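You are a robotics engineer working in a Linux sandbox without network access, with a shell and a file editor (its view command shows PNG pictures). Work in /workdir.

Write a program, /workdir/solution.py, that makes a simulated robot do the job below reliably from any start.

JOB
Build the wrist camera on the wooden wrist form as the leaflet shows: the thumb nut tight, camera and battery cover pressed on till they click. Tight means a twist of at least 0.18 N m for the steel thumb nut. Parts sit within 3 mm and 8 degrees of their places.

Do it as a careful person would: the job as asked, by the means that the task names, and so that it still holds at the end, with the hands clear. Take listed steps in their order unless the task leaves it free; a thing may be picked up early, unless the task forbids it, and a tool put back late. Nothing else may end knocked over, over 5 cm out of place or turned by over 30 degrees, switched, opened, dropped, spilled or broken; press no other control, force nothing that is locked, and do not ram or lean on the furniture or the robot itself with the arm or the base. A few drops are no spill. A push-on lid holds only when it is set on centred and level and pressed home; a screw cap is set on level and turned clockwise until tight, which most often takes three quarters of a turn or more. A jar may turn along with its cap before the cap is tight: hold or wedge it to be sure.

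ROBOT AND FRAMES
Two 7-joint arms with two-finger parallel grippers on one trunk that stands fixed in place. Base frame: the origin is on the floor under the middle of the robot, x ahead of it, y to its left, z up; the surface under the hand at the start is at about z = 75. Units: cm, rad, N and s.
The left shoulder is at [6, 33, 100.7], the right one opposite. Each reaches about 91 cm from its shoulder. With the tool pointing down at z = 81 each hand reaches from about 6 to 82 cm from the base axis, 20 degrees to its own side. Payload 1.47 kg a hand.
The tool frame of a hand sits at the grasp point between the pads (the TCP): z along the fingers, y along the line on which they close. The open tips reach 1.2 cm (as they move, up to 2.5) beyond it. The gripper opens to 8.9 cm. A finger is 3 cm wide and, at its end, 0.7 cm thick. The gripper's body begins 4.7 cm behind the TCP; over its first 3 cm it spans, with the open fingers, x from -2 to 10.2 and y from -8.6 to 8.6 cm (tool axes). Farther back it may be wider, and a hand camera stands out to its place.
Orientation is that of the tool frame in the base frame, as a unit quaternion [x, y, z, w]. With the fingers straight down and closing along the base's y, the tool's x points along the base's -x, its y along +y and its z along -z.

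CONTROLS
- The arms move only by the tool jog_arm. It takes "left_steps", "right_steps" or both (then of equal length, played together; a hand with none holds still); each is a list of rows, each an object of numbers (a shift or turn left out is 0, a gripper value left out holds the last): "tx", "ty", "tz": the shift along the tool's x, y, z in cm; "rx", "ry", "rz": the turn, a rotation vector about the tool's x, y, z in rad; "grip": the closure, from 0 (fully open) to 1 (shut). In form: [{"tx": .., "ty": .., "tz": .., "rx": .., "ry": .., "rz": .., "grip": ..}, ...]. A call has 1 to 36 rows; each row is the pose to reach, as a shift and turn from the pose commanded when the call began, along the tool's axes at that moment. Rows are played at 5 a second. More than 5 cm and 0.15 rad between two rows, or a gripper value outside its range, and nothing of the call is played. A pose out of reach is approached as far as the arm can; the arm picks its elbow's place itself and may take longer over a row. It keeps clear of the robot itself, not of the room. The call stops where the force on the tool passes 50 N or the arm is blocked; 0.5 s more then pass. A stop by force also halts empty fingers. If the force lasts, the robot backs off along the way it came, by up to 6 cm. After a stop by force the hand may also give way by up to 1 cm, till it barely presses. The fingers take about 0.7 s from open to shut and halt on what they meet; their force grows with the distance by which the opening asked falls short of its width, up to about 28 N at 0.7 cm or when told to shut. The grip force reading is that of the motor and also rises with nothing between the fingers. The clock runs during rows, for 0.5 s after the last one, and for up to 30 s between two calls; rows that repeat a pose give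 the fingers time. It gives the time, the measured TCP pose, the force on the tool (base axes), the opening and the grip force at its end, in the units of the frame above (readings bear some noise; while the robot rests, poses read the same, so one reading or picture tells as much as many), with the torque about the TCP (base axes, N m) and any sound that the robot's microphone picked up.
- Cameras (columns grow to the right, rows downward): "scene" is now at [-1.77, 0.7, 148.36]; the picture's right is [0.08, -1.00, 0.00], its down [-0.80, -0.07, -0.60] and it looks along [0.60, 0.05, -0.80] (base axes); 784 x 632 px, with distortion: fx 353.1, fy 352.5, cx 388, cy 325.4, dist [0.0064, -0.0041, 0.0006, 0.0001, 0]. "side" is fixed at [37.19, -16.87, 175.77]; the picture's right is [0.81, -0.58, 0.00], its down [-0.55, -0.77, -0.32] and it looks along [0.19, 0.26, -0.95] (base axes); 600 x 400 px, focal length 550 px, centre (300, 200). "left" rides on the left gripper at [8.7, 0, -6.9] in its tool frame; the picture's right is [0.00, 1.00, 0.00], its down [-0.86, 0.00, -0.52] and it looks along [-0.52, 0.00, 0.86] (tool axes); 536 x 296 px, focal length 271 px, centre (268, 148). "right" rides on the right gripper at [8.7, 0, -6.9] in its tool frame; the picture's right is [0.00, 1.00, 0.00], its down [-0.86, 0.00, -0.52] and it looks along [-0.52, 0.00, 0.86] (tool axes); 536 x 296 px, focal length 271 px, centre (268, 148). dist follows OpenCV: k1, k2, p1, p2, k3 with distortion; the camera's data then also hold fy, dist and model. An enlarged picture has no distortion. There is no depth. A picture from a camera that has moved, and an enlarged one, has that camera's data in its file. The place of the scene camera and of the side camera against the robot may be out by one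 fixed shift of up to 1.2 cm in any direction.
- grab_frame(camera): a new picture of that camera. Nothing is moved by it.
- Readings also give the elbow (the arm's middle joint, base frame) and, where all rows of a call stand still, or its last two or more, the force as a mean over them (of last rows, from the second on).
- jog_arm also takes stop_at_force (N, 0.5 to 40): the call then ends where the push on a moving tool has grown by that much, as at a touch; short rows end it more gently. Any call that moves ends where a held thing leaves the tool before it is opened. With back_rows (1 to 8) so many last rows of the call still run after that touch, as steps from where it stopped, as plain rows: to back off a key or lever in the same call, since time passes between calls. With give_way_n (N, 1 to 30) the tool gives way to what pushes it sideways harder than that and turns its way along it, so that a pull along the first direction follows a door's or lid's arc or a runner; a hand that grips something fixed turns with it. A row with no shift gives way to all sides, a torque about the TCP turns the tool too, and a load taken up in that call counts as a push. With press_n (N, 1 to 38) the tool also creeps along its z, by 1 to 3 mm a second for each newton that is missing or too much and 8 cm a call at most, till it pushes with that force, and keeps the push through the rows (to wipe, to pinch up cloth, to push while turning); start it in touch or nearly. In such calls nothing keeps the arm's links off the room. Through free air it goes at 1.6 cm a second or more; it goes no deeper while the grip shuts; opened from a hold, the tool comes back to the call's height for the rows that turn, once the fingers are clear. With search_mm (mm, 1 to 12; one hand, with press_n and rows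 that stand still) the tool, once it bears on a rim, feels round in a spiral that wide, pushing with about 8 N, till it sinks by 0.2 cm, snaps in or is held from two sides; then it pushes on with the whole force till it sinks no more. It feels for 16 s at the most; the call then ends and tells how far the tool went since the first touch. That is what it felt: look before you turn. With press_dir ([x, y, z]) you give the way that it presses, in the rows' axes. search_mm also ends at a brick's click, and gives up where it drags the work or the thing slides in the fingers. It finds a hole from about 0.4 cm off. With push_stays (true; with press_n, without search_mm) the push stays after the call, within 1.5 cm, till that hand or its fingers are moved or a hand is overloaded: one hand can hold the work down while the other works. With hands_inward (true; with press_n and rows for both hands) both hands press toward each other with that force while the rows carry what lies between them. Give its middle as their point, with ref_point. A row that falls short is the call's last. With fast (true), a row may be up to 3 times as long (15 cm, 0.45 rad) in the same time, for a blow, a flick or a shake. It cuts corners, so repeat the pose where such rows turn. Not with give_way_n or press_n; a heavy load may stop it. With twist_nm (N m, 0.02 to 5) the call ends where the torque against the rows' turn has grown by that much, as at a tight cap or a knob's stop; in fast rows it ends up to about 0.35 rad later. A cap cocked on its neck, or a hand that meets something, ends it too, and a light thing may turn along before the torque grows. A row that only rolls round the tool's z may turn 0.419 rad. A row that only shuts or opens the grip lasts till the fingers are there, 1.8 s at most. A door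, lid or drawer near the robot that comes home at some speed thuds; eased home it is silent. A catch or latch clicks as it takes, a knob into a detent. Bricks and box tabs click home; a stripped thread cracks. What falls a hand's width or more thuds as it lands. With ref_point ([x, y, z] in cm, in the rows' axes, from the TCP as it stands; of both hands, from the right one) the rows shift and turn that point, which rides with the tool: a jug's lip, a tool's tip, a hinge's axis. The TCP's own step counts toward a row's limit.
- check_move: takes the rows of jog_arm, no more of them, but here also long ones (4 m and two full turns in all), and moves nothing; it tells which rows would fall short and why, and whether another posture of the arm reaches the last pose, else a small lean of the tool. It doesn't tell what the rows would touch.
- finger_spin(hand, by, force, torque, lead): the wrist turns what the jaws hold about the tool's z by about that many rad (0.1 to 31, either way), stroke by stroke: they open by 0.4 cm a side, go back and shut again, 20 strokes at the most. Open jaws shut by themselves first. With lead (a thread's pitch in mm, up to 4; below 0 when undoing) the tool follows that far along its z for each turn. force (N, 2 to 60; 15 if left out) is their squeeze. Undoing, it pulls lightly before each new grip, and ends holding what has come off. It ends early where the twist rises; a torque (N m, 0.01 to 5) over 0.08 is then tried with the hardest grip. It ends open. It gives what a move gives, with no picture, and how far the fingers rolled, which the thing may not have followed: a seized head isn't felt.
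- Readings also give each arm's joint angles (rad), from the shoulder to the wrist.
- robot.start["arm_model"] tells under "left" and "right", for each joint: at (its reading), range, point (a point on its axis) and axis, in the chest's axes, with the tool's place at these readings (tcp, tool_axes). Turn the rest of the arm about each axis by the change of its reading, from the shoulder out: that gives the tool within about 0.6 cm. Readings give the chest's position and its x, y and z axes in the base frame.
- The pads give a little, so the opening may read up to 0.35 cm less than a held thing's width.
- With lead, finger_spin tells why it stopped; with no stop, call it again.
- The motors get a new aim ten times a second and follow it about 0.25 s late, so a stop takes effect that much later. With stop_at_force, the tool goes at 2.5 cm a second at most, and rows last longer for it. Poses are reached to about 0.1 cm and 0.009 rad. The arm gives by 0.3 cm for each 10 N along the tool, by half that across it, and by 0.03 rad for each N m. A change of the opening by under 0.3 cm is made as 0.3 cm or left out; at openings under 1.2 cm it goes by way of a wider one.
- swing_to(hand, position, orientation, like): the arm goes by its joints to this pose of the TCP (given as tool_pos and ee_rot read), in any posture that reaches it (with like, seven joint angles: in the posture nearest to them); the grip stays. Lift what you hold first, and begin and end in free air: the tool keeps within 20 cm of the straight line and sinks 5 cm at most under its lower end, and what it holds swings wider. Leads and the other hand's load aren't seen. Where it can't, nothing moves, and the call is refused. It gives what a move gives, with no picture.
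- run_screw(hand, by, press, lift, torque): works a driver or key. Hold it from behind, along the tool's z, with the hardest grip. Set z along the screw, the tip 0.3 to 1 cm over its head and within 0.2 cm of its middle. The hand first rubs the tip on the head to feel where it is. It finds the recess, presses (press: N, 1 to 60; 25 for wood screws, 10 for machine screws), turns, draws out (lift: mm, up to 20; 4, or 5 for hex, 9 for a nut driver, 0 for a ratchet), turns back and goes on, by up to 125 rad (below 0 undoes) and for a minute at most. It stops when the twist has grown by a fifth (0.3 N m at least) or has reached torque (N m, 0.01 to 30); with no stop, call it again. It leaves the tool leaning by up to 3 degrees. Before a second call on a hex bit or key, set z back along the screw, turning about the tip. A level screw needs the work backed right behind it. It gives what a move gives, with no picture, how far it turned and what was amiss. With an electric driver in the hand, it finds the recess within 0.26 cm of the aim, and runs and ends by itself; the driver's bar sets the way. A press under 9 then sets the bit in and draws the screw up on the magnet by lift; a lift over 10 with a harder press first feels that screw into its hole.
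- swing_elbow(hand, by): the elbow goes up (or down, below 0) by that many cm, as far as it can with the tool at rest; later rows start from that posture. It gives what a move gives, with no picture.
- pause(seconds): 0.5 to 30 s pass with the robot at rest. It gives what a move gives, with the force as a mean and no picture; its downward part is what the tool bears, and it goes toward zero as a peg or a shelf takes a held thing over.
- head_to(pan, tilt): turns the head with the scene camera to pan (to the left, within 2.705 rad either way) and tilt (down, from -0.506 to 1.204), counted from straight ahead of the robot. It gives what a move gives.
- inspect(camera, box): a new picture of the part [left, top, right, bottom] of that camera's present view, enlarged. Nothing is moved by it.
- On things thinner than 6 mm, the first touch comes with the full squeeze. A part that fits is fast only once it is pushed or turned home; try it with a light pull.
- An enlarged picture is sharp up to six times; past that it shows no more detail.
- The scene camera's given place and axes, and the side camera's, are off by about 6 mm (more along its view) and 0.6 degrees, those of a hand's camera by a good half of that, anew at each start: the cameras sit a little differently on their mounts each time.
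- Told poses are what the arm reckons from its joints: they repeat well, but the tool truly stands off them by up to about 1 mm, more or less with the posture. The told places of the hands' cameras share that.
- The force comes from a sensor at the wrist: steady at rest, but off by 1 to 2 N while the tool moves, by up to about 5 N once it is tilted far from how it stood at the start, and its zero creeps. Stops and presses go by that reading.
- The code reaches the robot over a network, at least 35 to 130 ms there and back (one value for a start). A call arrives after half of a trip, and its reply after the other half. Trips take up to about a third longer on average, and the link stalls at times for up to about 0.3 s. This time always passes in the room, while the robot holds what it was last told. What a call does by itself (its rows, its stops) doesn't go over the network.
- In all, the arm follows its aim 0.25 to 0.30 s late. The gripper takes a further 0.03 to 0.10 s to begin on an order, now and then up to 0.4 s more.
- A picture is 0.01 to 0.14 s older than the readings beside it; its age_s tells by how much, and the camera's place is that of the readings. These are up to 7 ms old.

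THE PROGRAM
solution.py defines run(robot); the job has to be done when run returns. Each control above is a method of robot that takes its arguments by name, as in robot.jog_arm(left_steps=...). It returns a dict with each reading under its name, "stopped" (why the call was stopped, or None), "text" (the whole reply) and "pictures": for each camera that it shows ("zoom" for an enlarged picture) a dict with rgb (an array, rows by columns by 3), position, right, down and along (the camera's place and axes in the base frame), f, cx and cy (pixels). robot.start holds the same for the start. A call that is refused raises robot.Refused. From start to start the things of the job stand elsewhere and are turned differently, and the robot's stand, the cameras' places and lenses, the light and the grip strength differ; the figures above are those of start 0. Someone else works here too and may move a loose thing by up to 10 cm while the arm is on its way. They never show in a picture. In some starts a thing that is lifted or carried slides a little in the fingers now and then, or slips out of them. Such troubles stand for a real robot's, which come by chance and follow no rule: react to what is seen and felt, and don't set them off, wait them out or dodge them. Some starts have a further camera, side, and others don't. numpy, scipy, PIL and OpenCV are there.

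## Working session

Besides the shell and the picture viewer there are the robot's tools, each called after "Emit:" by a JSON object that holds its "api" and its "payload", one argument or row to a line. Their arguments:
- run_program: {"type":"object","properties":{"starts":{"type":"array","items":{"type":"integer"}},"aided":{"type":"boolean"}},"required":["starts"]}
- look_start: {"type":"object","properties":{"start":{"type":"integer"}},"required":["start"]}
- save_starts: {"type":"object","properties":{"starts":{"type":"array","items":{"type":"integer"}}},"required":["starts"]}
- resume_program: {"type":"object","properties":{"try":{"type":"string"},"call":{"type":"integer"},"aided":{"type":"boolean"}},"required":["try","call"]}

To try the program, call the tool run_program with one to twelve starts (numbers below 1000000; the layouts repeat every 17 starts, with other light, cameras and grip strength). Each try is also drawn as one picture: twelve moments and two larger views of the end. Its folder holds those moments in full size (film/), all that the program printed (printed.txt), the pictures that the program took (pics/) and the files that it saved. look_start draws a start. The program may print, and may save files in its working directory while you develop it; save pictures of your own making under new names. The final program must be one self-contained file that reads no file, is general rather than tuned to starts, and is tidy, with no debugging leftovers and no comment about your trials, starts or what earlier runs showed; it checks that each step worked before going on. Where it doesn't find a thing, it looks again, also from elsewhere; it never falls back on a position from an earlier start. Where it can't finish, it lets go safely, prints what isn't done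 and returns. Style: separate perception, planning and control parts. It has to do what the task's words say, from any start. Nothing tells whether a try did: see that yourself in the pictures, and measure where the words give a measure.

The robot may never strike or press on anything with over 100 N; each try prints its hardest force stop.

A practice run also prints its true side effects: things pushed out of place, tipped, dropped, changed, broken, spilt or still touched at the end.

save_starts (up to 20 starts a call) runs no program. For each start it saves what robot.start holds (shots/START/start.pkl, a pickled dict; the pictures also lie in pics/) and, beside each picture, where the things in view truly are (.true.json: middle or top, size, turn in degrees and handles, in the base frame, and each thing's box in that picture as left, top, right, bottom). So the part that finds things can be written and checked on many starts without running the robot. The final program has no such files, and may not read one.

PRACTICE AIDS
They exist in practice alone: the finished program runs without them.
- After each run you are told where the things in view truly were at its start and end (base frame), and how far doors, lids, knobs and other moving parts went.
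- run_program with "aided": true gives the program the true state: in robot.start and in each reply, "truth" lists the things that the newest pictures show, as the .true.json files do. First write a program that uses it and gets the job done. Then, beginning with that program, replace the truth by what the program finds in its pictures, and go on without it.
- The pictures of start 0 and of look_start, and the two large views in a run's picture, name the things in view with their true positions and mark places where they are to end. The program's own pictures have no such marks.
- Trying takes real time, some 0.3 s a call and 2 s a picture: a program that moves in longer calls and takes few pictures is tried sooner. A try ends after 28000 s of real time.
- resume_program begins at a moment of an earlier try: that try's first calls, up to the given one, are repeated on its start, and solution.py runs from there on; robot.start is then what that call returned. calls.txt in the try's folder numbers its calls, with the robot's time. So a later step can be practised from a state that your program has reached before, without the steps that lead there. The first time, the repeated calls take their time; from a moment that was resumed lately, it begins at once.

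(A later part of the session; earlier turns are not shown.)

```bash
cd /workdir/dev; cat src/20_models.py
```

```text
# ======================================================================================
# Shapes of the things. Each has its origin under its middle (the bracket: under its middle
# hole; the form: under the middle of the wrist), with z up.
# ======================================================================================

def circle(centre, radius, count, axis=2):
    angles = np.arange(count) * 2 * np.pi / count
    points = np.insert(radius * np.c_[np.cos(angles), np.sin(angles)], axis, 0.0, axis=1)
    return points + centre


class Shape:
    """Convex solids, which hide things and get in the way, and the edges that show in a picture."""

    def __init__(self):
        self.solids = []
        self.lines = []

    def solid(self, corners):
        self.solids.append(np.array(corners, float))

    def block(self, xs, ys, zs):
        self.solid(list(product(xs, ys, zs)))

    def line(self, start, end, weight=1.0, radius=0.0):
        """An edge; with a radius, one flank of a round rod along this line."""
        self.lines.append(np.r_[start, end, radius, weight])

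    def path(self, points, weight=1.0):
        for start, end in zip(points, points[1:]):
            self.line(start, end, weight)

    def loop(self, points, weight=1.0):
        self.path([*points, points[0]], weight)

    def rectangle(self, xs, ys, z, weight=1.0):
        self.loop([(xs[i], ys[j], z) for i, j in ((0, 0), (1, 0), (1, 1), (0, 1))], weight)

    def box_edges(self, xs, ys, zs, weight=1.0):
        self.rectangle(xs, ys, zs[1], weight)
        self.rectangle(xs, ys, zs[0], weight / 2)
        for x, y in product(xs, ys):
            self.line((x, y, zs[0]), (x, y, zs[1]), weight)

    def box(self, xs, ys, zs, weight=1.0):
        self.block(xs, ys, zs)
        self.box_edges(xs, ys, zs, weight)

    def ring(self, centre, radius, count=16, axis=2, weight=1.0):
        self.loop(circle(centre, radius / np.cos(np.pi / count), count, axis), weight)

    def rod(self, start, end, radius, axis=2, weight=1.0):
        self.solid(np.r_[circle(start, radius * 0.97, 12, axis), circle(end, radius * 0.97, 12, axis)])
        self.line(start, end, weight, radius)
        self.line(start, end, weight, -radius)

    def finish(self, spacing=0.2):
        """Spread sample points along the edges and find the faces of the solids."""
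        self.faces = [np.unique(ConvexHull(s).equations.round(6), axis=0) for s in self.solids]
        self.corners = np.concatenate(self.solids)
        low, high = self.corners.min(0), self.corners.max(0)
        self.middle, self.size = (low + high) / 2, high - low
        self.radius = np.linalg.norm(self.corners - self.middle, axis=1).max()
        lines = np.array(self.lines).reshape(-1, 8)
        runs = lines[:, 3:6] - lines[:, :3]
        counts = np.maximum(1, np.round(np.linalg.norm(runs, axis=1) / spacing)).astype(int)
        which = np.repeat(np.arange(len(lines)), counts)
        along = np.concatenate([np.zeros(0)] + [(np.arange(n) + 0.5) / n for n in counts])
        self.points = lines[which, :3] + runs[which] * along[:, None]
        self.tangents = unit(runs[which])
        self.flanks, self.weights = lines[which, 6], lines[which, 7]
        return self

    @cached_property
    def sparse(self):
        """The same shape with fewer sample points."""
        shape = Shape()
        shape.include(self, np.eye(4))
        return shape.finish(0.6)

    def include(self, other, pose):
        self.solids += [carry(pose, solid) for solid in other.solids]
        self.lines += [np.r_[carry(pose, line[:3]), carry(pose, line[3:6]), line[6:]] for line in other.lines]

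    def gap(self, points):
        """How far each point is outside the shape (a lower bound; below 0 inside)."""
        return np.min([(points @ f[:, :3].T + f[:, 3]).max(1) for f in self.faces], axis=0)

    def hides(self, points, eye, margin=-0.02):
        """Which points the shape, grown by the margin, hides from the eye."""
        hidden = np.zeros(len(points), bool)
        for faces in self.faces:
            height = points @ faces[:, :3].T + faces[:, 3] - margin
            rate = (eye - points) @ faces[:, :3].T
            crossing = -height / np.where(np.abs(rate) < 1e-9, 1e-9, rate)
            enter = np.where(rate < -1e-9, crossing, 0).max(1).clip(0)
            leave = np.where(rate < -1e-9, 1, crossing).min(1).clip(None, 1)
            hidden |= enter < leave
        return hidden


def both(half):
    return -half, half


def form_shape():
    shape = Shape()
    shape.box(both(6.0), (-11.0, 5.0), (0, 0.97))
    for x, y in product(both(5.0), (-10.0, 4.0)):
        shape.ring((x, y, 1.12), 0.34, 12, weight=2.0)
    shape.box(both(2.79), (-8.58, -5.83), (0.97, 6.07))
    wrist = [(-2.58, 0.97), (-2.58, 4.1), (-1.42, 5.48), (1.42, 5.48), (2.58, 4.1), (2.58, 0.97)]
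    shape.solid([(x, y, z) for x in both(5.5) for y, z in wrist])
    for x in both(5.5):
        shape.path([(x, y, z) for y, z in wrist[1:5]])
    for y, z in wrist[1:5]:
        shape.line((-5.5, y, z), (5.5, y, z), 0.5)
    rib = [(-2.88, 0.97), (-2.88, 4.2), (-1.55, 5.78), (1.55, 5.78), (2.88, 4.2), (2.88, 0.97)]
    for side in (-1, 1):
        shape.solid([(side * x, y, z) for x in (2.35, 2.86) for y, z in rib])
        for x in (2.35, 2.86):
            shape.path([(side * x, y, z) for y, z in rib[1:5]], 0.5)
    return shape.finish(0.3)


def cuff_shape():
    shape = Shape()
    ends = both(2.19)
    shape.block(both(1.89), ends, (3.45, 3.9))
    shape.rectangle(both(1.89), ends, 3.9)
    for side in (-1, 1):
        shape.block((side * 2.66, side * 3.0), ends, (0, 2.06))
        slope = ((3.0, 2.06), (1.85, 3.55), (1.5, 3.4), (2.66, 1.95))
        shape.solid([(side * x, y, z) for y in ends for x, z in slope])
        shape.line((side * 3.0, ends[0], 2.06), (side * 3.0, ends[1], 2.06))
        for x in (2.66, 3.0):
            shape.line((side * x, ends[0], 0), (side * x, ends[1], 0), 0.5)
        for y in ends:
            shape.path([(side * 3.0, y, 0), (side * 3.0, y, 2.06), (side * 1.88, y, 3.55)])
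            shape.path([(side * x, y, z) for x, z in ((2.66, 0), (2.66, 1.95), (1.5, 3.4), (0, 3.4))], 0.3)
        shape.rod((0, side * 1.4, 3.9), (0, side * 1.4, 5.0), 0.2)
    shape.rod((0, 0, 3.9), (0, 0, 8.7), 0.285)
    shape.ring((0, 0, 8.8), 0.23, 8)
    return shape.finish()


def holes(shape, z):
    shape.ring((0, 0, z), 0.37, weight=1.5)
    for y in both(1.4):
        shape.ring((0, y, z), 0.277, 12, weight=1.5)


def bracket_shape():
    shape = Shape()
    tip, near, far, tongue, half, floor, top, wall = -2.0, 4.85, 9.54, 2.1, 3.84, 0.5, 1.7, 0.2
    notch = near + 1.15, far - 1.15
    shape.block((tip, near), both(tongue), (0, floor))
    shape.block((near, far), both(half), (0, floor))
    shape.block((near, near + wall), both(half), (0, top))
    shape.block((far - wall, far), both(half), (0, top))
    shape.block((near, far), (half - wall, half), (0, top))
    shape.block((near, notch[0]), (-half, wall - half), (0, top))
    shape.block((notch[1], far), (-half, wall - half), (0, top))
    outline = [(near, -tongue), (tip, -tongue), (tip, tongue), (near, tongue),
               (near, half), (far, half), (far, -half), (near, -half)]
    shape.path([(x, y, floor) for x, y in outline[:4]])
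    shape.loop([(x, y, 0) for x, y in outline], 0.5)
    holes(shape, floor)
    holes(shape, 0)
    for inset, z, weight in ((0, top, 1.0), (wall, top, 0.7), (wall, floor, 0.5)):
        x0, x1, y = near + inset, far - inset, half - inset
        shape.path([(notch[0], -y, z), (x0, -y, z), (x0, y, z), (x1, y, z), (x1, -y, z), (notch[1], -y, z)], weight)
    for x, y in product((near, far), both(half)):
        shape.line((x, y, 0), (x, y, top))
    for x in notch:
        shape.path([(x, -half, floor), (x, -half, top), (x, wall - half, top), (x, wall - half, floor)])
    shape.line((notch[0], -half, floor), (notch[1], -half, floor))
    return shape.finish()


def upright_square(half, low, high):
    return (-half, low), (half, low), (half, high), (-half, high)


def marker_shape():
    shape = Shape()
    shape.box(both(2.2), both(2.2), (0, 3.2))
    holes(shape, 3.2)
    holes(shape, 0)
    tag = upright_square(1.167, 0.433, 2.767)
    for side in both(2.205):
        shape.loop([(side, u, z) for u, z in tag])
        shape.loop([(u, side, z) for u, z in tag])
    return shape.finish()


def nut_shape():
    shape = Shape()
    shape.solid(np.r_[circle((0, 0, 0.5), 1.27, 16), circle((0, 0, 0.64), 1.38, 16),
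                      circle((0, 0, 1.36), 1.38, 16), circle((0, 0, 1.5), 1.27, 16)])
    shape.solid(np.r_[circle((0, 0, 0), 0.98, 16), circle((0, 0, 0.5), 0.98, 16)])
    for z in (0, 1.5):
        shape.ring((0, 0, z), 0.33, 16, weight=2.0)
    shape.ring((0, 0, 1.5), 1.293, 40)
    shape.ring((0, 0, 0.5), 1.293, 40)
    shape.ring((0, 0, 0), 1.0, 32)
    return shape.finish()


def body_shape():
    shape = Shape()
    xs, ys, well_x, well_y, rim_x, rim_y = both(2.0), both(3.49), 1.44, 2.24, 1.65, 2.45
    shape.block(xs, ys, (0, 1.6))
    shape.box_edges(xs, ys, (0, 3.2))
    for side in (-1, 1):
        shape.block((side * well_x, side * 2.0), ys, (0, 3.2))
        shape.block(xs, (side * well_y, side * 3.49), (0, 3.2))
        shape.block((side * well_x, side * rim_x), both(rim_y), (0, 3.5))
        shape.block(both(rim_x), (side * well_y, side * rim_y), (0, 3.5))
        shape.loop([(side * 2.005, y, z) for y, z in upright_square(0.852, 1.2, 2.81)])
        shape.rectangle((side * 0.285, side * 0.715), both(0.315), 1.62)
    shape.rectangle(both(well_x), both(well_y), 3.5)
    shape.rectangle(both(rim_x), both(rim_y), 3.5, 0.5)
    shape.rod((0, -3.49, 1.5), (0, -4.16, 1.5), 0.95, axis=1)
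    shape.ring((0, -4.16, 1.5), 0.95, 20, axis=1)
    return shape.finish()


def battery_shape():
    shape = Shape()
    shape.box(both(1.3), both(2.1), (0, 2.7))
    return shape.finish()


def cover_shape():
    shape = Shape()
    xs, ys = both(1.99), both(2.79)
    shape.block(xs, ys, (1.25, 1.56))
    shape.box_edges(xs, ys, (0, 1.56))
    for side in (-1, 1):
        shape.block((side * 1.7, side * 1.99), ys, (0, 1.25))
        shape.block(xs, (side * 2.5, side * 2.79), (0, 1.25))
    shape.box_edges(both(1.7), both(2.5), (0, 1.25), 0.7)
    for half in (1.497, 1.169):
        shape.rectangle(both(half), both(half), 1.61, 1.5)
    return shape.finish()


OPENING = 8.88
PAD_HALF_WIDTH = 1.5
CAMERA_MOUNT = frame(nearest_rotation(np.array([[0, -0.8551, -0.5184], [1, 0, 0], [0, -0.5184, 0.8551]])),
                     (8.65, 0, -6.87))


def tip_depth(opening):
    """How far the finger tips reach beyond the TCP; they swing on parallel links."""
    return np.sqrt(5.5 ** 2 - (opening / 2 - 0.9) ** 2) - 2.98


def finger_solids(opening):
    tip, inner, solids = tip_depth(opening), opening / 2, []
    pad = [(inner, tip), (inner + 0.72, tip), (inner + 1.3, tip - 1.2), (inner + 1.3, tip - 4.2), (inner, tip - 4.2)]
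    elbow = min(inner + 5.0, 8.7), -3.3 - 0.36 * opening
    knuckle = [(inner, tip - 4.2), (inner + 1.3, tip - 3.8), (inner + 2.2, tip - 4.4), elbow, (elbow[0], -9), (0, -9)]
    for side, outline in product((-1, 1), (pad, knuckle)):
        solids.append([(x, side * y, z) for x in both(PAD_HALF_WIDTH) for y, z in outline])
    return solids


@lru_cache(maxsize=None)
def fingers_shape(opening):
    shape = Shape()
    for corners in finger_solids(opening):
        shape.solid(corners)
    return shape.finish()


@lru_cache(maxsize=None)
def hand_points(opening):
    """Points all over the gripper, its camera and the wrist, in the tool frame."""
    points = []
    for corners in np.array(finger_solids(opening)[0::2]), np.array(finger_solids(opening)[1::2]):
        for outline in corners[:, :corners.shape[1] // 2]:
            edge = np.concatenate([np.linspace(a, b, 5) for a, b in zip(outline, outline[1:])])
            points += [edge + (x, 0, 0) for x in np.linspace(0, 2 * PAD_HALF_WIDTH, 6)]
    slabs = ((both(2.1), both(5.4), -4.7), (both(4.0), both(5.6), -7.7), ((4, 10.3), both(1.8), -5.8),
             ((4, 10.3), both(1.8), -9.0), (both(5.0), both(6.0), -14.0))
    for xs, ys, z in slabs:
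        points.append(list(product(np.linspace(*xs, 8), np.linspace(*ys, 13), [z])))
    points += [circle((0, 0, z), radius, 16) for z, radius in ((-11, 5.0), (-17, 5.0), (-20, 6.0), (-23, 6.5), (-27, 7.0))]
    return np.concatenate(points)


@dataclass(frozen=True)
class Grip:
    """Where the pads take a part: a point between them, how far the tips go beyond it, the width held,
    the room left on each side on the way in, and the directions along which the fingers may close."""
    point: tuple
    depth: float
    width: float
    room: float
    axes: tuple
    for_fitting: bool = True

    @property
    def opening(self):
        return min(OPENING, self.width + 2 * self.room)


@dataclass(frozen=True)
class Lie:
    """A way to rest on the table: the direction that points down, how many quarter turns that is from upright,
    and from what angle the part falls into it by itself (None where it stands too shakily to be put so)."""
    down: tuple
    turns: int
    falls: float = None


@dataclass(frozen=True, eq=False)
class Mark:
    """Points of a face that bears something bright, the face's normal, and a contrast that a plain face lacks."""
    points: np.ndarray
    normal: tuple
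    contrast: float


@dataclass(frozen=True)
class Tint:
    """A colour against that of the table, as ranges of log(red/green), log(blue/green) and log(green)."""
    red: tuple
    blue: tuple
    light: tuple


@dataclass(frozen=True, eq=False)
class Thing:
    """`period` is the turn after which it looks the same; `spot` is a level patch of it (x, y, z, radius)
    that shows its tint. A part's `seat` is its pose on its `base`, `entry` how far above the seat it first meets
    what it goes onto, and `rest` how far above the seat it stays until it is screwed or pressed home.
    Its `twins` are poses, in its own frame, that have the same edges and differ in their `marks` at most."""
    name: str
    shape: Shape
    period: float
    tint: Tint
    spot: tuple
    grips: tuple = ()
    lies: tuple = ()
    base: "Thing" = None
    seat: np.ndarray = None
    entry: float = 0.0
    rest: float = 0.0
    twins: tuple = ()
    marks: tuple = ()

    def like(self, pose, model):
        """Of the poses in which it looks as in this one, the one turned most nearly like the model."""
        turn = heading(inverse(pose) @ model)
        return pose @ upright(0, 0, 0, turn - wrap(turn, self.period) if self.period else turn)

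    def bottom(self, pose):
        return carry(pose, self.shape.corners)[:, 2].min()

    def grounded(self, pose, place):
        """The pose, shifted so that the middle is over the place and the lowest point on the table."""
        return shift(*place[:2] - carry(pose, self.shape.middle)[:2], TABLE - self.bottom(pose)) @ pose

    def lie_in(self, pose):
        """The way in which it rests on the table in this pose, or None."""
        lie = max(self.lies, key=lambda lie: -pose[2, :3] @ lie.down)
        return lie if -pose[2, :3] @ lie.down > np.cos(0.07) and abs(self.bottom(pose) - TABLE) < 0.5 else None

    def stands(self, pose):
        return self.lie_in(pose) is self.lies[0]

    def settled(self, pose):
        """The pose, set exactly onto the table if it rests there. A round thing's y is laid level first."""
        if not self.period and abs(pose[2, 2]) < 0.99:
            pose = pose @ upright(0, 0, 0, np.arctan2(pose[2, 1], pose[2, 0]))
        lie = self.lie_in(pose)
        return self.grounded(turned_down(pose[:3, :3] @ lie.down) @ pose, carry(pose, self.shape.middle)) if lie else pose


def greyish(darkest, lightest):
    return Tint((-0.26, -0.03), (0.19, 0.55), (darkest, lightest))


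WOOD = Tint((-0.07, 0.09), (-0.16, 0.17), (-1.0, 0.7))
PAPER = greyish(-0.35, 1.0)
FULL_TURN = 2 * np.pi
ANY_WAY = np.arange(12) * FULL_TURN / 12
ALONG_X, ALONG_Y, ALONG_Z = (tuple(tuple(side * axis) for side in (1, -1)) for axis in np.eye(3))
ALL_ROUND = tuple((np.cos(angle), np.sin(angle), 0.0) for angle in ANY_WAY)


def lies(directions, turns, falls=None):
    return tuple(Lie(direction, turns, falls) for direction in directions)


def turns_about(point, axis, angles):
    return tuple(turned_about(np.eye(4), point, np.multiply(axis, angle)) for angle in angles)


UPRIGHT, UPSIDE_DOWN = [(0, 0, -1)], [(0, 0, 1)]
LENS = Mark(lattice(np.linspace(-1.7, 1.7, 25), [-3.49], np.linspace(0.4, 2.9, 19)), (0, -1, 0), 0.58)
MAKER_NAME = tuple(Mark(lattice([side * 1.3], np.r_[-1.5:-1.0:8j, 1.0:1.5:8j], np.linspace(1.6, 2.1, 8)), (side, 0, 0), 0.25)
                   for side in (-1, 1))

FORM = Thing("wrist form", form_shape(), FULL_TURN, Tint((0.1, 0.45), (-0.35, 0.25), (-2.2, 0.2)), (0, -3, 2.5, 5.5))
CUFF = Thing("wrist cuff", cuff_shape(), np.pi, greyish(-1.3, 0.45), (0, 0, 3.5, 2.0),
             (Grip((0, 0, 6.5), 1.15, 0.57, 1.3, ALL_ROUND), Grip((0, 0, 1.2), 0.6, 6.0, 0.8, ALONG_X, False),
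              Grip((0, 0, 3.65), 0.8, 4.38, 0.8, ALONG_Y, False)),
             lies(UPRIGHT, 0, 0.35) + lies([*ALONG_Y, *product(both(0.926), [0], [0.378])], 1, 0.2)
             + lies(product([0], both(0.93), [0.368]), 1, 0.2),
             FORM, upright(0, 0, 2.17, np.pi / 2), 3.6)
BRACKET = Thing("camera bracket", bracket_shape(), FULL_TURN, Tint((0.27, 1.0), (-0.7, 0.1), (-2.0, 0.4)),
                (4.9, 0, 0.6, 3.2),
                (Grip((7.195, 0, 1.2), 0.55, 4.69, 0.6, ALONG_X), Grip((7.195, 3.74, 1.2), 0.55, 0.2, 0.8, ALONG_Y, False),
                 Grip((7.195, 0, 0.5), 0.6, 7.68, 0.6, ALONG_Y, False), Grip((3.3, 0, 0.25), 0.6, 4.2, 0.7, ALONG_Y, False),
                 Grip((-0.8, 0, 0.25), 0.6, 0.5, 0.8, ALONG_Z, False),
                 *(Grip((7.195, y, 0.85), 0.5, 4.69, 0.6, ALONG_X, False) for y in both(3.75))),
                lies(UPRIGHT, 0, 0.5) + lies(ALONG_X[:1], 1, 0.02) + lies(ALONG_Y, 1) + lies(UPSIDE_DOWN, 2, 0.3),
                CUFF, upright(0, 0, 4.0, np.pi), 4.8)
MARKER = Thing("marker block", marker_shape(), np.pi, greyish(-0.6, 1.0), (0, 0, 3.2, 2.0),
               (Grip((0, 0, 1.6), 0.4, 4.4, 0.6, ALONG_X + ALONG_Y), Grip((0, 0, 1.6), 0.4, 3.2, 0.6, ALONG_Z, False)),
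               lies(UPRIGHT, 0, 0.35) + lies(ALONG_X + ALONG_Y, 1, 0.2),
               CUFF, shift(z=4.5), 4.3, twins=turns_about((0, 0, 1.6), (0, 1, 0), [np.pi]))
NUT = Thing("thumb nut", nut_shape(), 0.0, greyish(-1.0, 1.0), (0, 0, 1.5, 1.1),
            (Grip((0, 0, 1.0), 0.7, 2.76, 0.6, ALL_ROUND),),
            lies(UPRIGHT, 0, 0.6) + lies(ALL_ROUND, 1, 0.28) + lies(UPSIDE_DOWN, 2, 0.6),
            CUFF, shift(z=7.7), 1.1, 0.62)
BODY = Thing("camera body", body_shape(), FULL_TURN, greyish(-3.0, -0.35), (0, 0, 2.5, 2.0),
             (Grip((0, 0, 2.2), 0.6, 4.0, 0.6, ALONG_X), Grip((0, -0.335, 1.5), 0.7, 7.65, 0.6, ALONG_Y, False),
              Grip((0, 0, 1.75), 0.6, 3.5, 0.6, ALONG_Z, False)),
             lies(UPRIGHT, 0, 0.35) + lies(ALONG_X + ALONG_Y[:1], 1, 0.2) + lies(ALONG_Y[1:], 1) + lies(UPSIDE_DOWN, 2, 0.3),
             BRACKET, shift(7.195, 0, 0.5), 1.2, 0.12, turns_about((0, 0, 0), UP, [np.pi]), (LENS,))
BATTERY = Thing("battery", battery_shape(), np.pi, Tint((-1.2, -0.3), (0.5, 1.3), (-1.6, 0.5)), (0, 0, 2.4, 1.2),
                (Grip((0, 0, 2.3), 0.3, 2.6, 0.6, ALONG_X), Grip((0, 0, 2.3), 0.3, 4.2, 0.6, ALONG_Y),
                 Grip((0, 0, 1.35), 0.6, 2.6, 0.6, ALONG_X, False), Grip((0, 0, 1.35), 0.6, 4.2, 0.6, ALONG_Y, False),
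                 Grip((0, 0, 1.35), 0.6, 2.7, 0.6, ALONG_Z, False)),
                lies(UPRIGHT, 0, 0.3) + lies(ALONG_X + ALONG_Y, 1, 0.28) + lies(UPSIDE_DOWN, 2, 0.3),
                BODY, shift(z=1.6), 1.9, 0.0, turns_about((0, 0, 1.35), (0, 1, 0), ANY_WAY[3::3]), MAKER_NAME)
COVER = Thing("battery cover", cover_shape(), np.pi, greyish(-3.0, 1.0), (0, 0, 1.5, 2.0),
              (Grip((0, 0, 0.9), 0.5, 4.0, 0.6, ALONG_X), Grip((0, 0, 0.9), 0.5, 5.6, 0.6, ALONG_Y)),
              lies(UPRIGHT, 0, 0.55) + lies(ALONG_X + ALONG_Y, 1, 0.1) + lies(UPSIDE_DOWN, 2, 0.5),
              BODY, shift(z=3.2), 1.1, 0.2)
PARTS = (CUFF, BRACKET, MARKER, NUT, BODY, BATTERY, COVER)
THREAD_LEAD = 0.1 / FULL_TURN
```

```bash
cd /workdir/dev; sed -n 1,330p src/30_perception.py
```

```text
# ======================================================================================
# Perception: pictures in, poses out. Nothing here moves the robot.
# ======================================================================================

def told_camera(picture):
    axes = np.c_[picture["right"], picture["down"], picture["along"]]
    return frame(nearest_rotation(axes), picture["position"])


class Camera:
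    """What has been learnt about a hand's camera: how it sits on its mount and how it shows the table."""

    def __init__(self):
        self.correction = np.eye(4)
        self.calibrated = False
        self.table_colour = None

    def learn_table(self, view):
        colours = view.colours[:view.height * 3 // 5].reshape(-1, 3)
        self.table_colour = np.median(colours[(colours[:, 1] < -0.12) & (colours[:, 0] < 0.3)], axis=0)


class View:
    """One picture of a hand's camera, with the pose of the tool and the opening of the fingers."""

    def __init__(self, picture, camera, opening):
        self.rgb, self.camera = picture["rgb"], camera
        self.height, self.width = self.rgb.shape[:2]
        self.focal = picture["f"]
        self.centre = np.array([picture["cx"], picture["cy"]]) - 0.5
        self.told = told_camera(picture)
        self.tool = self.told @ inverse(CAMERA_MOUNT)
        self.blockers = [(fingers_shape(round(opening, 1)), self.tool)]

    @property
    def pose(self):
        return self.told @ self.camera.correction

    def project(self, points):
        local = carry(inverse(self.pose), points)
        return self.centre + self.focal * local[..., :2] / local[..., 2:].clip(1e-3)

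    def scale(self, point):
        """Pixels per cm at the point."""
        return self.focal / max(1.0, carry(inverse(self.pose), point)[2])

    def shows(self, points, others=()):
        """Which points are in the picture and not behind the fingers or the other (shape, pose) pairs."""
        pixels = self.project(points)
        shown = ((pixels > 3) & (pixels < (self.width - 4, self.height - 4))).all(1)
        eye = self.pose[:3, 3]
        for group, margin in ((self.blockers, 0.12), (others, -0.02)):
            for shape, pose in group:
                back = inverse(pose)
                local, local_eye = carry(back, points), carry(back, eye)
                near = np.linalg.norm(np.cross(unit(local_eye - local), shape.middle - local), axis=1) < shape.radius + 0.2
                near &= shown
                shown[near] = ~shape.hides(local[near], local_eye, margin)
        return shown

    @cached_property
    def logs(self):
        """The picture on a log scale, so that dark edges count too: lightly and more strongly smoothed."""
        logs = np.log(self.rgb.astype(np.float32) + 25)
        return [cv2.GaussianBlur(logs, (0, 0), blur) for blur in (0.7, 1.4)]

    @cached_property
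    def colours(self):
        red, green, blue = cv2.split(np.log(cv2.GaussianBlur(self.rgb.astype(np.float32), (0, 0), 0.9) + 8))
        return np.dstack([red - green, blue - green, green])

    def tinted(self, tint):
        low, high = np.array([tint.red, tint.blue, tint.light]).T + self.camera.table_colour
        return ((self.colours > low) & (self.colours < high)).all(2)

    @cached_property
    def ridges(self):
        """Thin edges: their strength from 0 to 1 and the direction across them, in eighths of a half turn."""
        across = cv2.Sobel(self.logs[0], cv2.CV_32F, 1, 0) / 8
        down = cv2.Sobel(self.logs[0], cv2.CV_32F, 0, 1) / 8
        xx, yy, xy = (across * across).sum(2), (down * down).sum(2), (across * down).sum(2)
        angle = 0.5 * np.arctan2(2 * xy, xx - yy)
        power = xx + yy
        columns, rows = np.meshgrid(np.arange(self.width, dtype=np.float32), np.arange(self.height, dtype=np.float32))
        for side in (-1, 1):
            beside = cv2.remap(xx + yy, columns + side * np.cos(angle), rows + side * np.sin(angle), cv2.INTER_LINEAR)
            power = np.where(power >= beside, power, 0)
        return power / (power + 0.06 ** 2), angle * 8 / np.pi

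    def edge_maps(self, slack):
        """For each of eight directions, how near a pixel is to an edge that runs that way."""
        strength, direction = self.ridges
        maps = []
        for index in range(8):
            edges = ((strength > 0.4) & (np.abs(wrap(direction - index, 8)) < 0.95)).astype(np.uint8)
            distance = cv2.distanceTransform(1 - edges, cv2.DIST_L2, 3)
            maps.append(np.exp(-0.5 * (distance.clip(0, 10 * slack) / slack) ** 2))
        return np.array(maps)


def visible_edges(view, shape, pose, others=()):
    """The shape's edge points that the view shows: places, pixels, directions in the picture and weights."""
    points, tangents = carry(pose, shape.points), shape.tangents @ pose[:3, :3].T
    points = points + shape.flanks[:, None] * unit(np.cross(tangents, points - view.pose[:3, 3]))
    shown = view.shows(points, [(shape, pose), *others])
    points, tangents, weights = points[shown], tangents[shown], shape.weights[shown]
    pixels = view.project(points)
    runs = (view.project(points + 0.01 * tangents) - pixels) / 0.01
    lengths = np.linalg.norm(runs, axis=1) / view.scale(carry(pose, shape.middle))
    return points, pixels, unit(runs), weights * lengths.clip(0, 1)


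@dataclass
class Matches:
    """Model points, each with the plane through the camera and the picture's edge next to it."""
    points: np.ndarray
    normals: np.ndarray
    misses: np.ndarray
    weights: np.ndarray
    strengths: np.ndarray

    def trust(self, reach):
        return self.weights * self.strengths / (1 + (self.misses / (0.35 * reach)) ** 2) / 0.12 ** 2

    def slopes(self, origin):
        """How the misses change as the points shift and turn about the origin."""
        return np.c_[self.normals, np.cross(self.points - origin, self.normals)]


def match_edges(view, shape, pose, reach, others=()):
    """Look for the picture's edges within `reach` cm across the shape's edges."""
    points, pixels, along, weights = visible_edges(view, shape, pose, others)
    if not len(points):
        return Matches(points, points, weights, weights, weights)
    across = along[:, ::-1] * (-1, 1)
    scale = view.scale(carry(pose, shape.middle))
    span = max(2.5, reach * scale)
    step = max(0.5, span / 20)
    offsets = np.arange(-int(span / step) - 2, int(span / step) + 3) * step
    spread = np.linspace(-1, 1, 5) * max(1.5, 0.07 * scale)
    grid = (pixels[:, None, None] + offsets[:, None, None] * across[:, None, None]
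            + spread[:, None] * along[:, None, None]).astype(np.float32)
    profiles = cv2.remap(view.logs[int(step > 0.9)], grid.reshape(len(points), -1, 2), None, cv2.INTER_LINEAR,
                         borderMode=cv2.BORDER_REPLICATE).reshape(len(points), len(offsets), -1, 3).mean(2)
    slope = np.linalg.norm(profiles[:, 2:] - profiles[:, :-2], axis=2) / (2 * step)
    before, middle, after = slope[:, :-2], slope[:, 1:-1], slope[:, 2:]
    peaks = np.where((middle >= before) & (middle > after), middle, 0)
    strengths = peaks ** 2 / (peaks ** 2 + 0.04 ** 2)
    offsets = offsets[2:-2]
    column = (strengths * peaks ** 0.25 * np.exp(-2 * (offsets / span) ** 2)).argmax(1)
    best = np.arange(len(points)), column
    curvature = np.minimum(before[best] - 2 * middle[best] + after[best], -1e-9)
    found = offsets[column] + step * np.clip(0.5 * (before[best] - after[best]) / curvature, -0.5, 0.5)
    edge = pixels + found[:, None] * across - view.centre
    normals = unit(np.c_[across, -(across * edge).sum(1) / view.focal]) @ view.pose[:3, :3].T
    misses = ((points - view.pose[:3, 3]) * normals).sum(1)
    return Matches(points, normals, misses, weights, strengths[best])


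@dataclass
class Fit:
    """`support` is the share of the shape's visible edges that the pictures bear out; `seen` is their amount."""
    pose: np.ndarray
    support: float
    seen: float


BY_CHANCE = 0.35
CONVINCING = 0.5
FIXED = 1e-5
ON_TABLE = (2.0, 2.0, 0.01, FIXED, FIXED, 1.0)
ROUGHLY_ON_TABLE = (2.0, 2.0, 0.5, 0.01, 0.01, 1.0)
ANYHOW = (0.5, 0.5, 0.5, 0.1, 0.1, 0.2)
NEARLY_AS_IT_LIES = (0.5, 0.5, 0.01, FIXED, FIXED, 0.2)
NEARLY_SO = (0.2, 0.2, 0.02, 0.005, 0.005, 0.05)
WITHIN_SCATTER = (0.08, 0.08, 0.08, 0.005, 0.005, 0.01)
FREE = (1.0, 1.0, 1.0, 0.3, 0.3, 0.3)
COARSE_TO_FINE = (0.5, 0.35, 0.25, 0.18, 0.12, 0.1, 0.1)
FINE = (0.2, 0.15, 0.1, 0.1)


def fit_pose(shape, guess, views, others=(), leeway=ON_TABLE, reaches=COARSE_TO_FINE, axes=np.eye(3)):
    """Move the shape till its edges lie on those of the pictures. `leeway` is how far the guess may be
    off in shifts along and turns about the axes."""
    axes = np.kron(np.eye(2), axes)
    pose, moved, prior = guess, np.zeros(6), axes @ np.diag(np.array(leeway) ** -2.0) @ axes.T
    for reach in reaches:
        origin = carry(pose, shape.middle)
        normal, pull = prior.copy(), prior @ moved
        for view in views:
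            matches = match_edges(view, shape, pose, reach, others)
            slopes = matches.slopes(origin)
            weighted = slopes.T * matches.trust(reach)
            normal += weighted @ slopes
            pull += weighted @ matches.misses
        step = -np.linalg.solve(normal, pull)
        moved += step
        pose = shift(*step[:3]) @ turned_about(pose, origin, step[3:])
    return Fit(pose, *edge_support(shape, pose, views, others))


def fit_together(poses, views, others, leeway, reaches, turns=(0.0,)):
    """Refit things as one piece, which may have turned about the first one's z. Gives their poses and the support."""
    whole, first = Shape(), next(iter(poses.values()))
    for thing, pose in poses.items():
        whole.include(thing.shape, inverse(first) @ pose)
    whole.finish()
    fit = max((fit_pose(whole, first @ upright(0, 0, 0, turn), views, others, leeway, reaches) for turn in turns),
              key=lambda fit: fit.support)
    return {thing: fit.pose @ inverse(first) @ pose for thing, pose in poses.items()}, fit.support


def fit_assembly(poses, views, others):
    """Refit the form and the parts on it: first as one piece, then each in its own level plane.
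    Gives the fit of each and the support of the whole."""
    poses, support = fit_together(poses, views, others, (0.2, 0.2, 0.08, FIXED, FIXED, 0.01), (0.3, *FINE))
    fits = {}
    for thing, pose in poses.items():
        around = [(other.shape, place) for other, place in poses.items() if other is not thing]
        fits[thing] = fit_pose(thing.shape, pose, views, [*around, *others], (0.05, 0.05, FIXED, FIXED, FIXED, 0.02), FINE)
    return fits, support


def fit_held(shape, guess, view):
    """The pose of a thing between the pads. It may have slid down since the guess. One picture hardly tells a
    slide across from that, so such a slide or a turn is believed only where it fits much better."""
    closing, middle = view.tool[:3, 1], carry(guess, shape.middle)
    axes = nearest_rotation(np.c_[np.cross(closing, -UP), closing, -UP])

    def best(starts, leeway_across):
        poses = [shift(*axes @ (across, 0, down)) @ turned_about(guess, middle, closing * turn)
                 for across, down, turn in starts]
        leeway = (leeway_across, 0.03, 0.3, 0.005, 0.005, 0.02)
        fits = [fit_pose(shape, pose, [view], (), leeway, (0.3, 0.2, 0.12, 0.1), axes) for pose in poses]
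        return max(fits, key=lambda fit: fit.support)

    sunk = best([(0, down, 0) for down in (0, 0.3, 0.6, 0.9, -0.3)], 0.003)
    if sunk.support > 0.75:
        return sunk
    askew = best(product((0, -0.4, 0.4), (0, 0.35, 0.7), (0, -0.08, 0.08, -0.2, 0.2)), 0.3)
    return askew if askew.support > sunk.support + 0.2 else sunk


def edge_support(shape, pose, views, others, tolerance=0.05):
    borne = seen = 0.0
    for view in views:
        slack = max(tolerance, 0.6 / view.scale(pose[:3, 3]))
        matches = match_edges(view, shape, pose, 2 * slack, others)
        borne += np.sum(matches.weights * matches.strengths * np.exp(-0.5 * (matches.misses / slack) ** 2))
        seen += matches.weights.sum()
    return borne / max(seen, 1e-6), seen / shape.weights.sum()


def slid_scores(shape, poses, shifts, view, others, slack):
    """For each pose, how much of the shape's edges lies near those of the view after each of the shifts,
    and how much of them shows."""
    centre = carry(poses[0], shape.middle)
    slides = np.round(view.project(centre + shifts) - view.project(centre)).astype(int)
    border = np.abs(slides).max()
    maps = view.edge_maps(max(1.2, slack * view.scale(centre)))
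    maps = np.pad(maps, ((0, 0), (border, border), (border, border)), constant_values=BY_CHANCE)
    slides = slides @ (1, maps.shape[2])
    scores, amounts = [], []
    for pose in poses:
        _, pixels, along, weights = visible_edges(view, shape, pose, others)
        direction = np.round(np.arctan2(along[:, 0], -along[:, 1]) * 8 / np.pi).astype(int) % 8
        columns, rows = np.round(pixels).astype(int).T + border
        scores.append(maps.take(np.ravel_multi_index((direction, rows, columns), maps.shape) + slides[:, None]) @ weights)
        amounts.append(weights.sum())
    return np.array(scores), np.array(amounts)[:, None]


def sweep(thing, view, place, radius, others=(), keep=3):
    """The best few upright poses that put the thing's spot within the radius of the place."""
    step = max(0.25, radius / 7)
    steps = np.arange(-radius, radius + 0.01, step)
    shifts = lattice(steps, steps, [0])
    count = max(1, int(thing.period * min(thing.shape.radius, 6.0) / 0.55))
    poses = [upright(*place[:2], TABLE, yaw) @ shift(-thing.spot[0], -thing.spot[1])
             for yaw in np.arange(count) * thing.period / count]
    scores, amounts = slid_scores(thing.shape, poses, shifts, view, others, 0.8 * step)
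    chosen = []
    for index in np.argsort(-(scores / np.maximum(amounts, 1)).max(1)):
        distinct = all(abs(wrap(heading(poses[index]) - heading(other), thing.period)) > 0.4 for other in chosen)
        if len(chosen) < keep and distinct and amounts[index] > 0.12 * thing.shape.weights.sum():
            chosen.append(shift(*shifts[scores[index].argmax()]) @ poses[index])
    return chosen


def silhouette(view, shape, pose):
    mask = np.zeros((view.height, view.width), np.uint8)
    for solid in shape.solids:
        pixels = view.project(carry(pose, solid)).clip(-5000, 5000)
        cv2.fillConvexPoly(mask, cv2.convexHull(np.round(pixels * 8).astype(np.int32)), 1, shift=3)
    return mask


def colour_support(thing, pose, view):
    """How well the thing's outline is filled with its tint and surrounded by something else."""
    mask = silhouette(view, thing.shape, pose)
    free = np.all([silhouette(view, *blocker) == 0 for blocker in view.blockers], axis=0)
    distance = cv2.distanceTransform(1 - mask, cv2.DIST_L2, 3) / view.scale(pose[:3, 3])
    tinted = view.tinted(thing.tint)
    inside, outside = tinted[(mask > 0) & free], tinted[(distance > 0.3) & (distance < 0.9) & free]
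    return inside.sum() / max(1, len(inside)) - outside.sum() / max(1, len(outside))


def recognise(thing, place, view, radius, others=()):
    """The best upright fit of the thing near the place, after how convincing it is from 0 to 1.
    Until its camera is calibrated, a view may show the table nearer or farther than it is."""
    depths, leeway = ((0,), ON_TABLE) if view.camera.calibrated else ((0, -0.8, 0.8, -1.6, 1.6), ROUGHLY_ON_TABLE)
    rated = [(0.0, None)]
    for guess, depth in product(sweep(thing, view, place, radius, others), depths):
        guess = shift(*depth * unit(guess[:3, 3] - view.pose[:3, 3])) @ guess
        fit = fit_pose(thing.shape, guess, [view], others, leeway, (0.6, 0.4, 0.25, 0.15, 0.1))
        colour = colour_support(thing, fit.pose, view)
        rated.append((fit.support * np.clip(colour / 0.5, 0, 1) * min(1.0, fit.seen / 0.3), fit.pose))
    return max(rated, key=lambda entry: entry[0])


MOUNT_LEEWAY = np.array([0.5, 0.5, 0.7, 0.008, 0.008, 0.008])


def reconcile(thing, pose, views):
    """The correction of the camera's seat that makes its views agree on a thing on the table, and that thing's pose."""
    sightings = [(view, *recognise(thing, carry(pose, thing.spot[:3]), view, 2.5)) for view in views]
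    sightings = [(view.told, carry(inverse(view.pose) @ seen, thing.shape.corners[::4])) for view, rating, seen in sightings
                 if rating > CONVINCING and abs(wrap(heading(seen) - heading(pose))) < 0.3]

    def misses(values):
```

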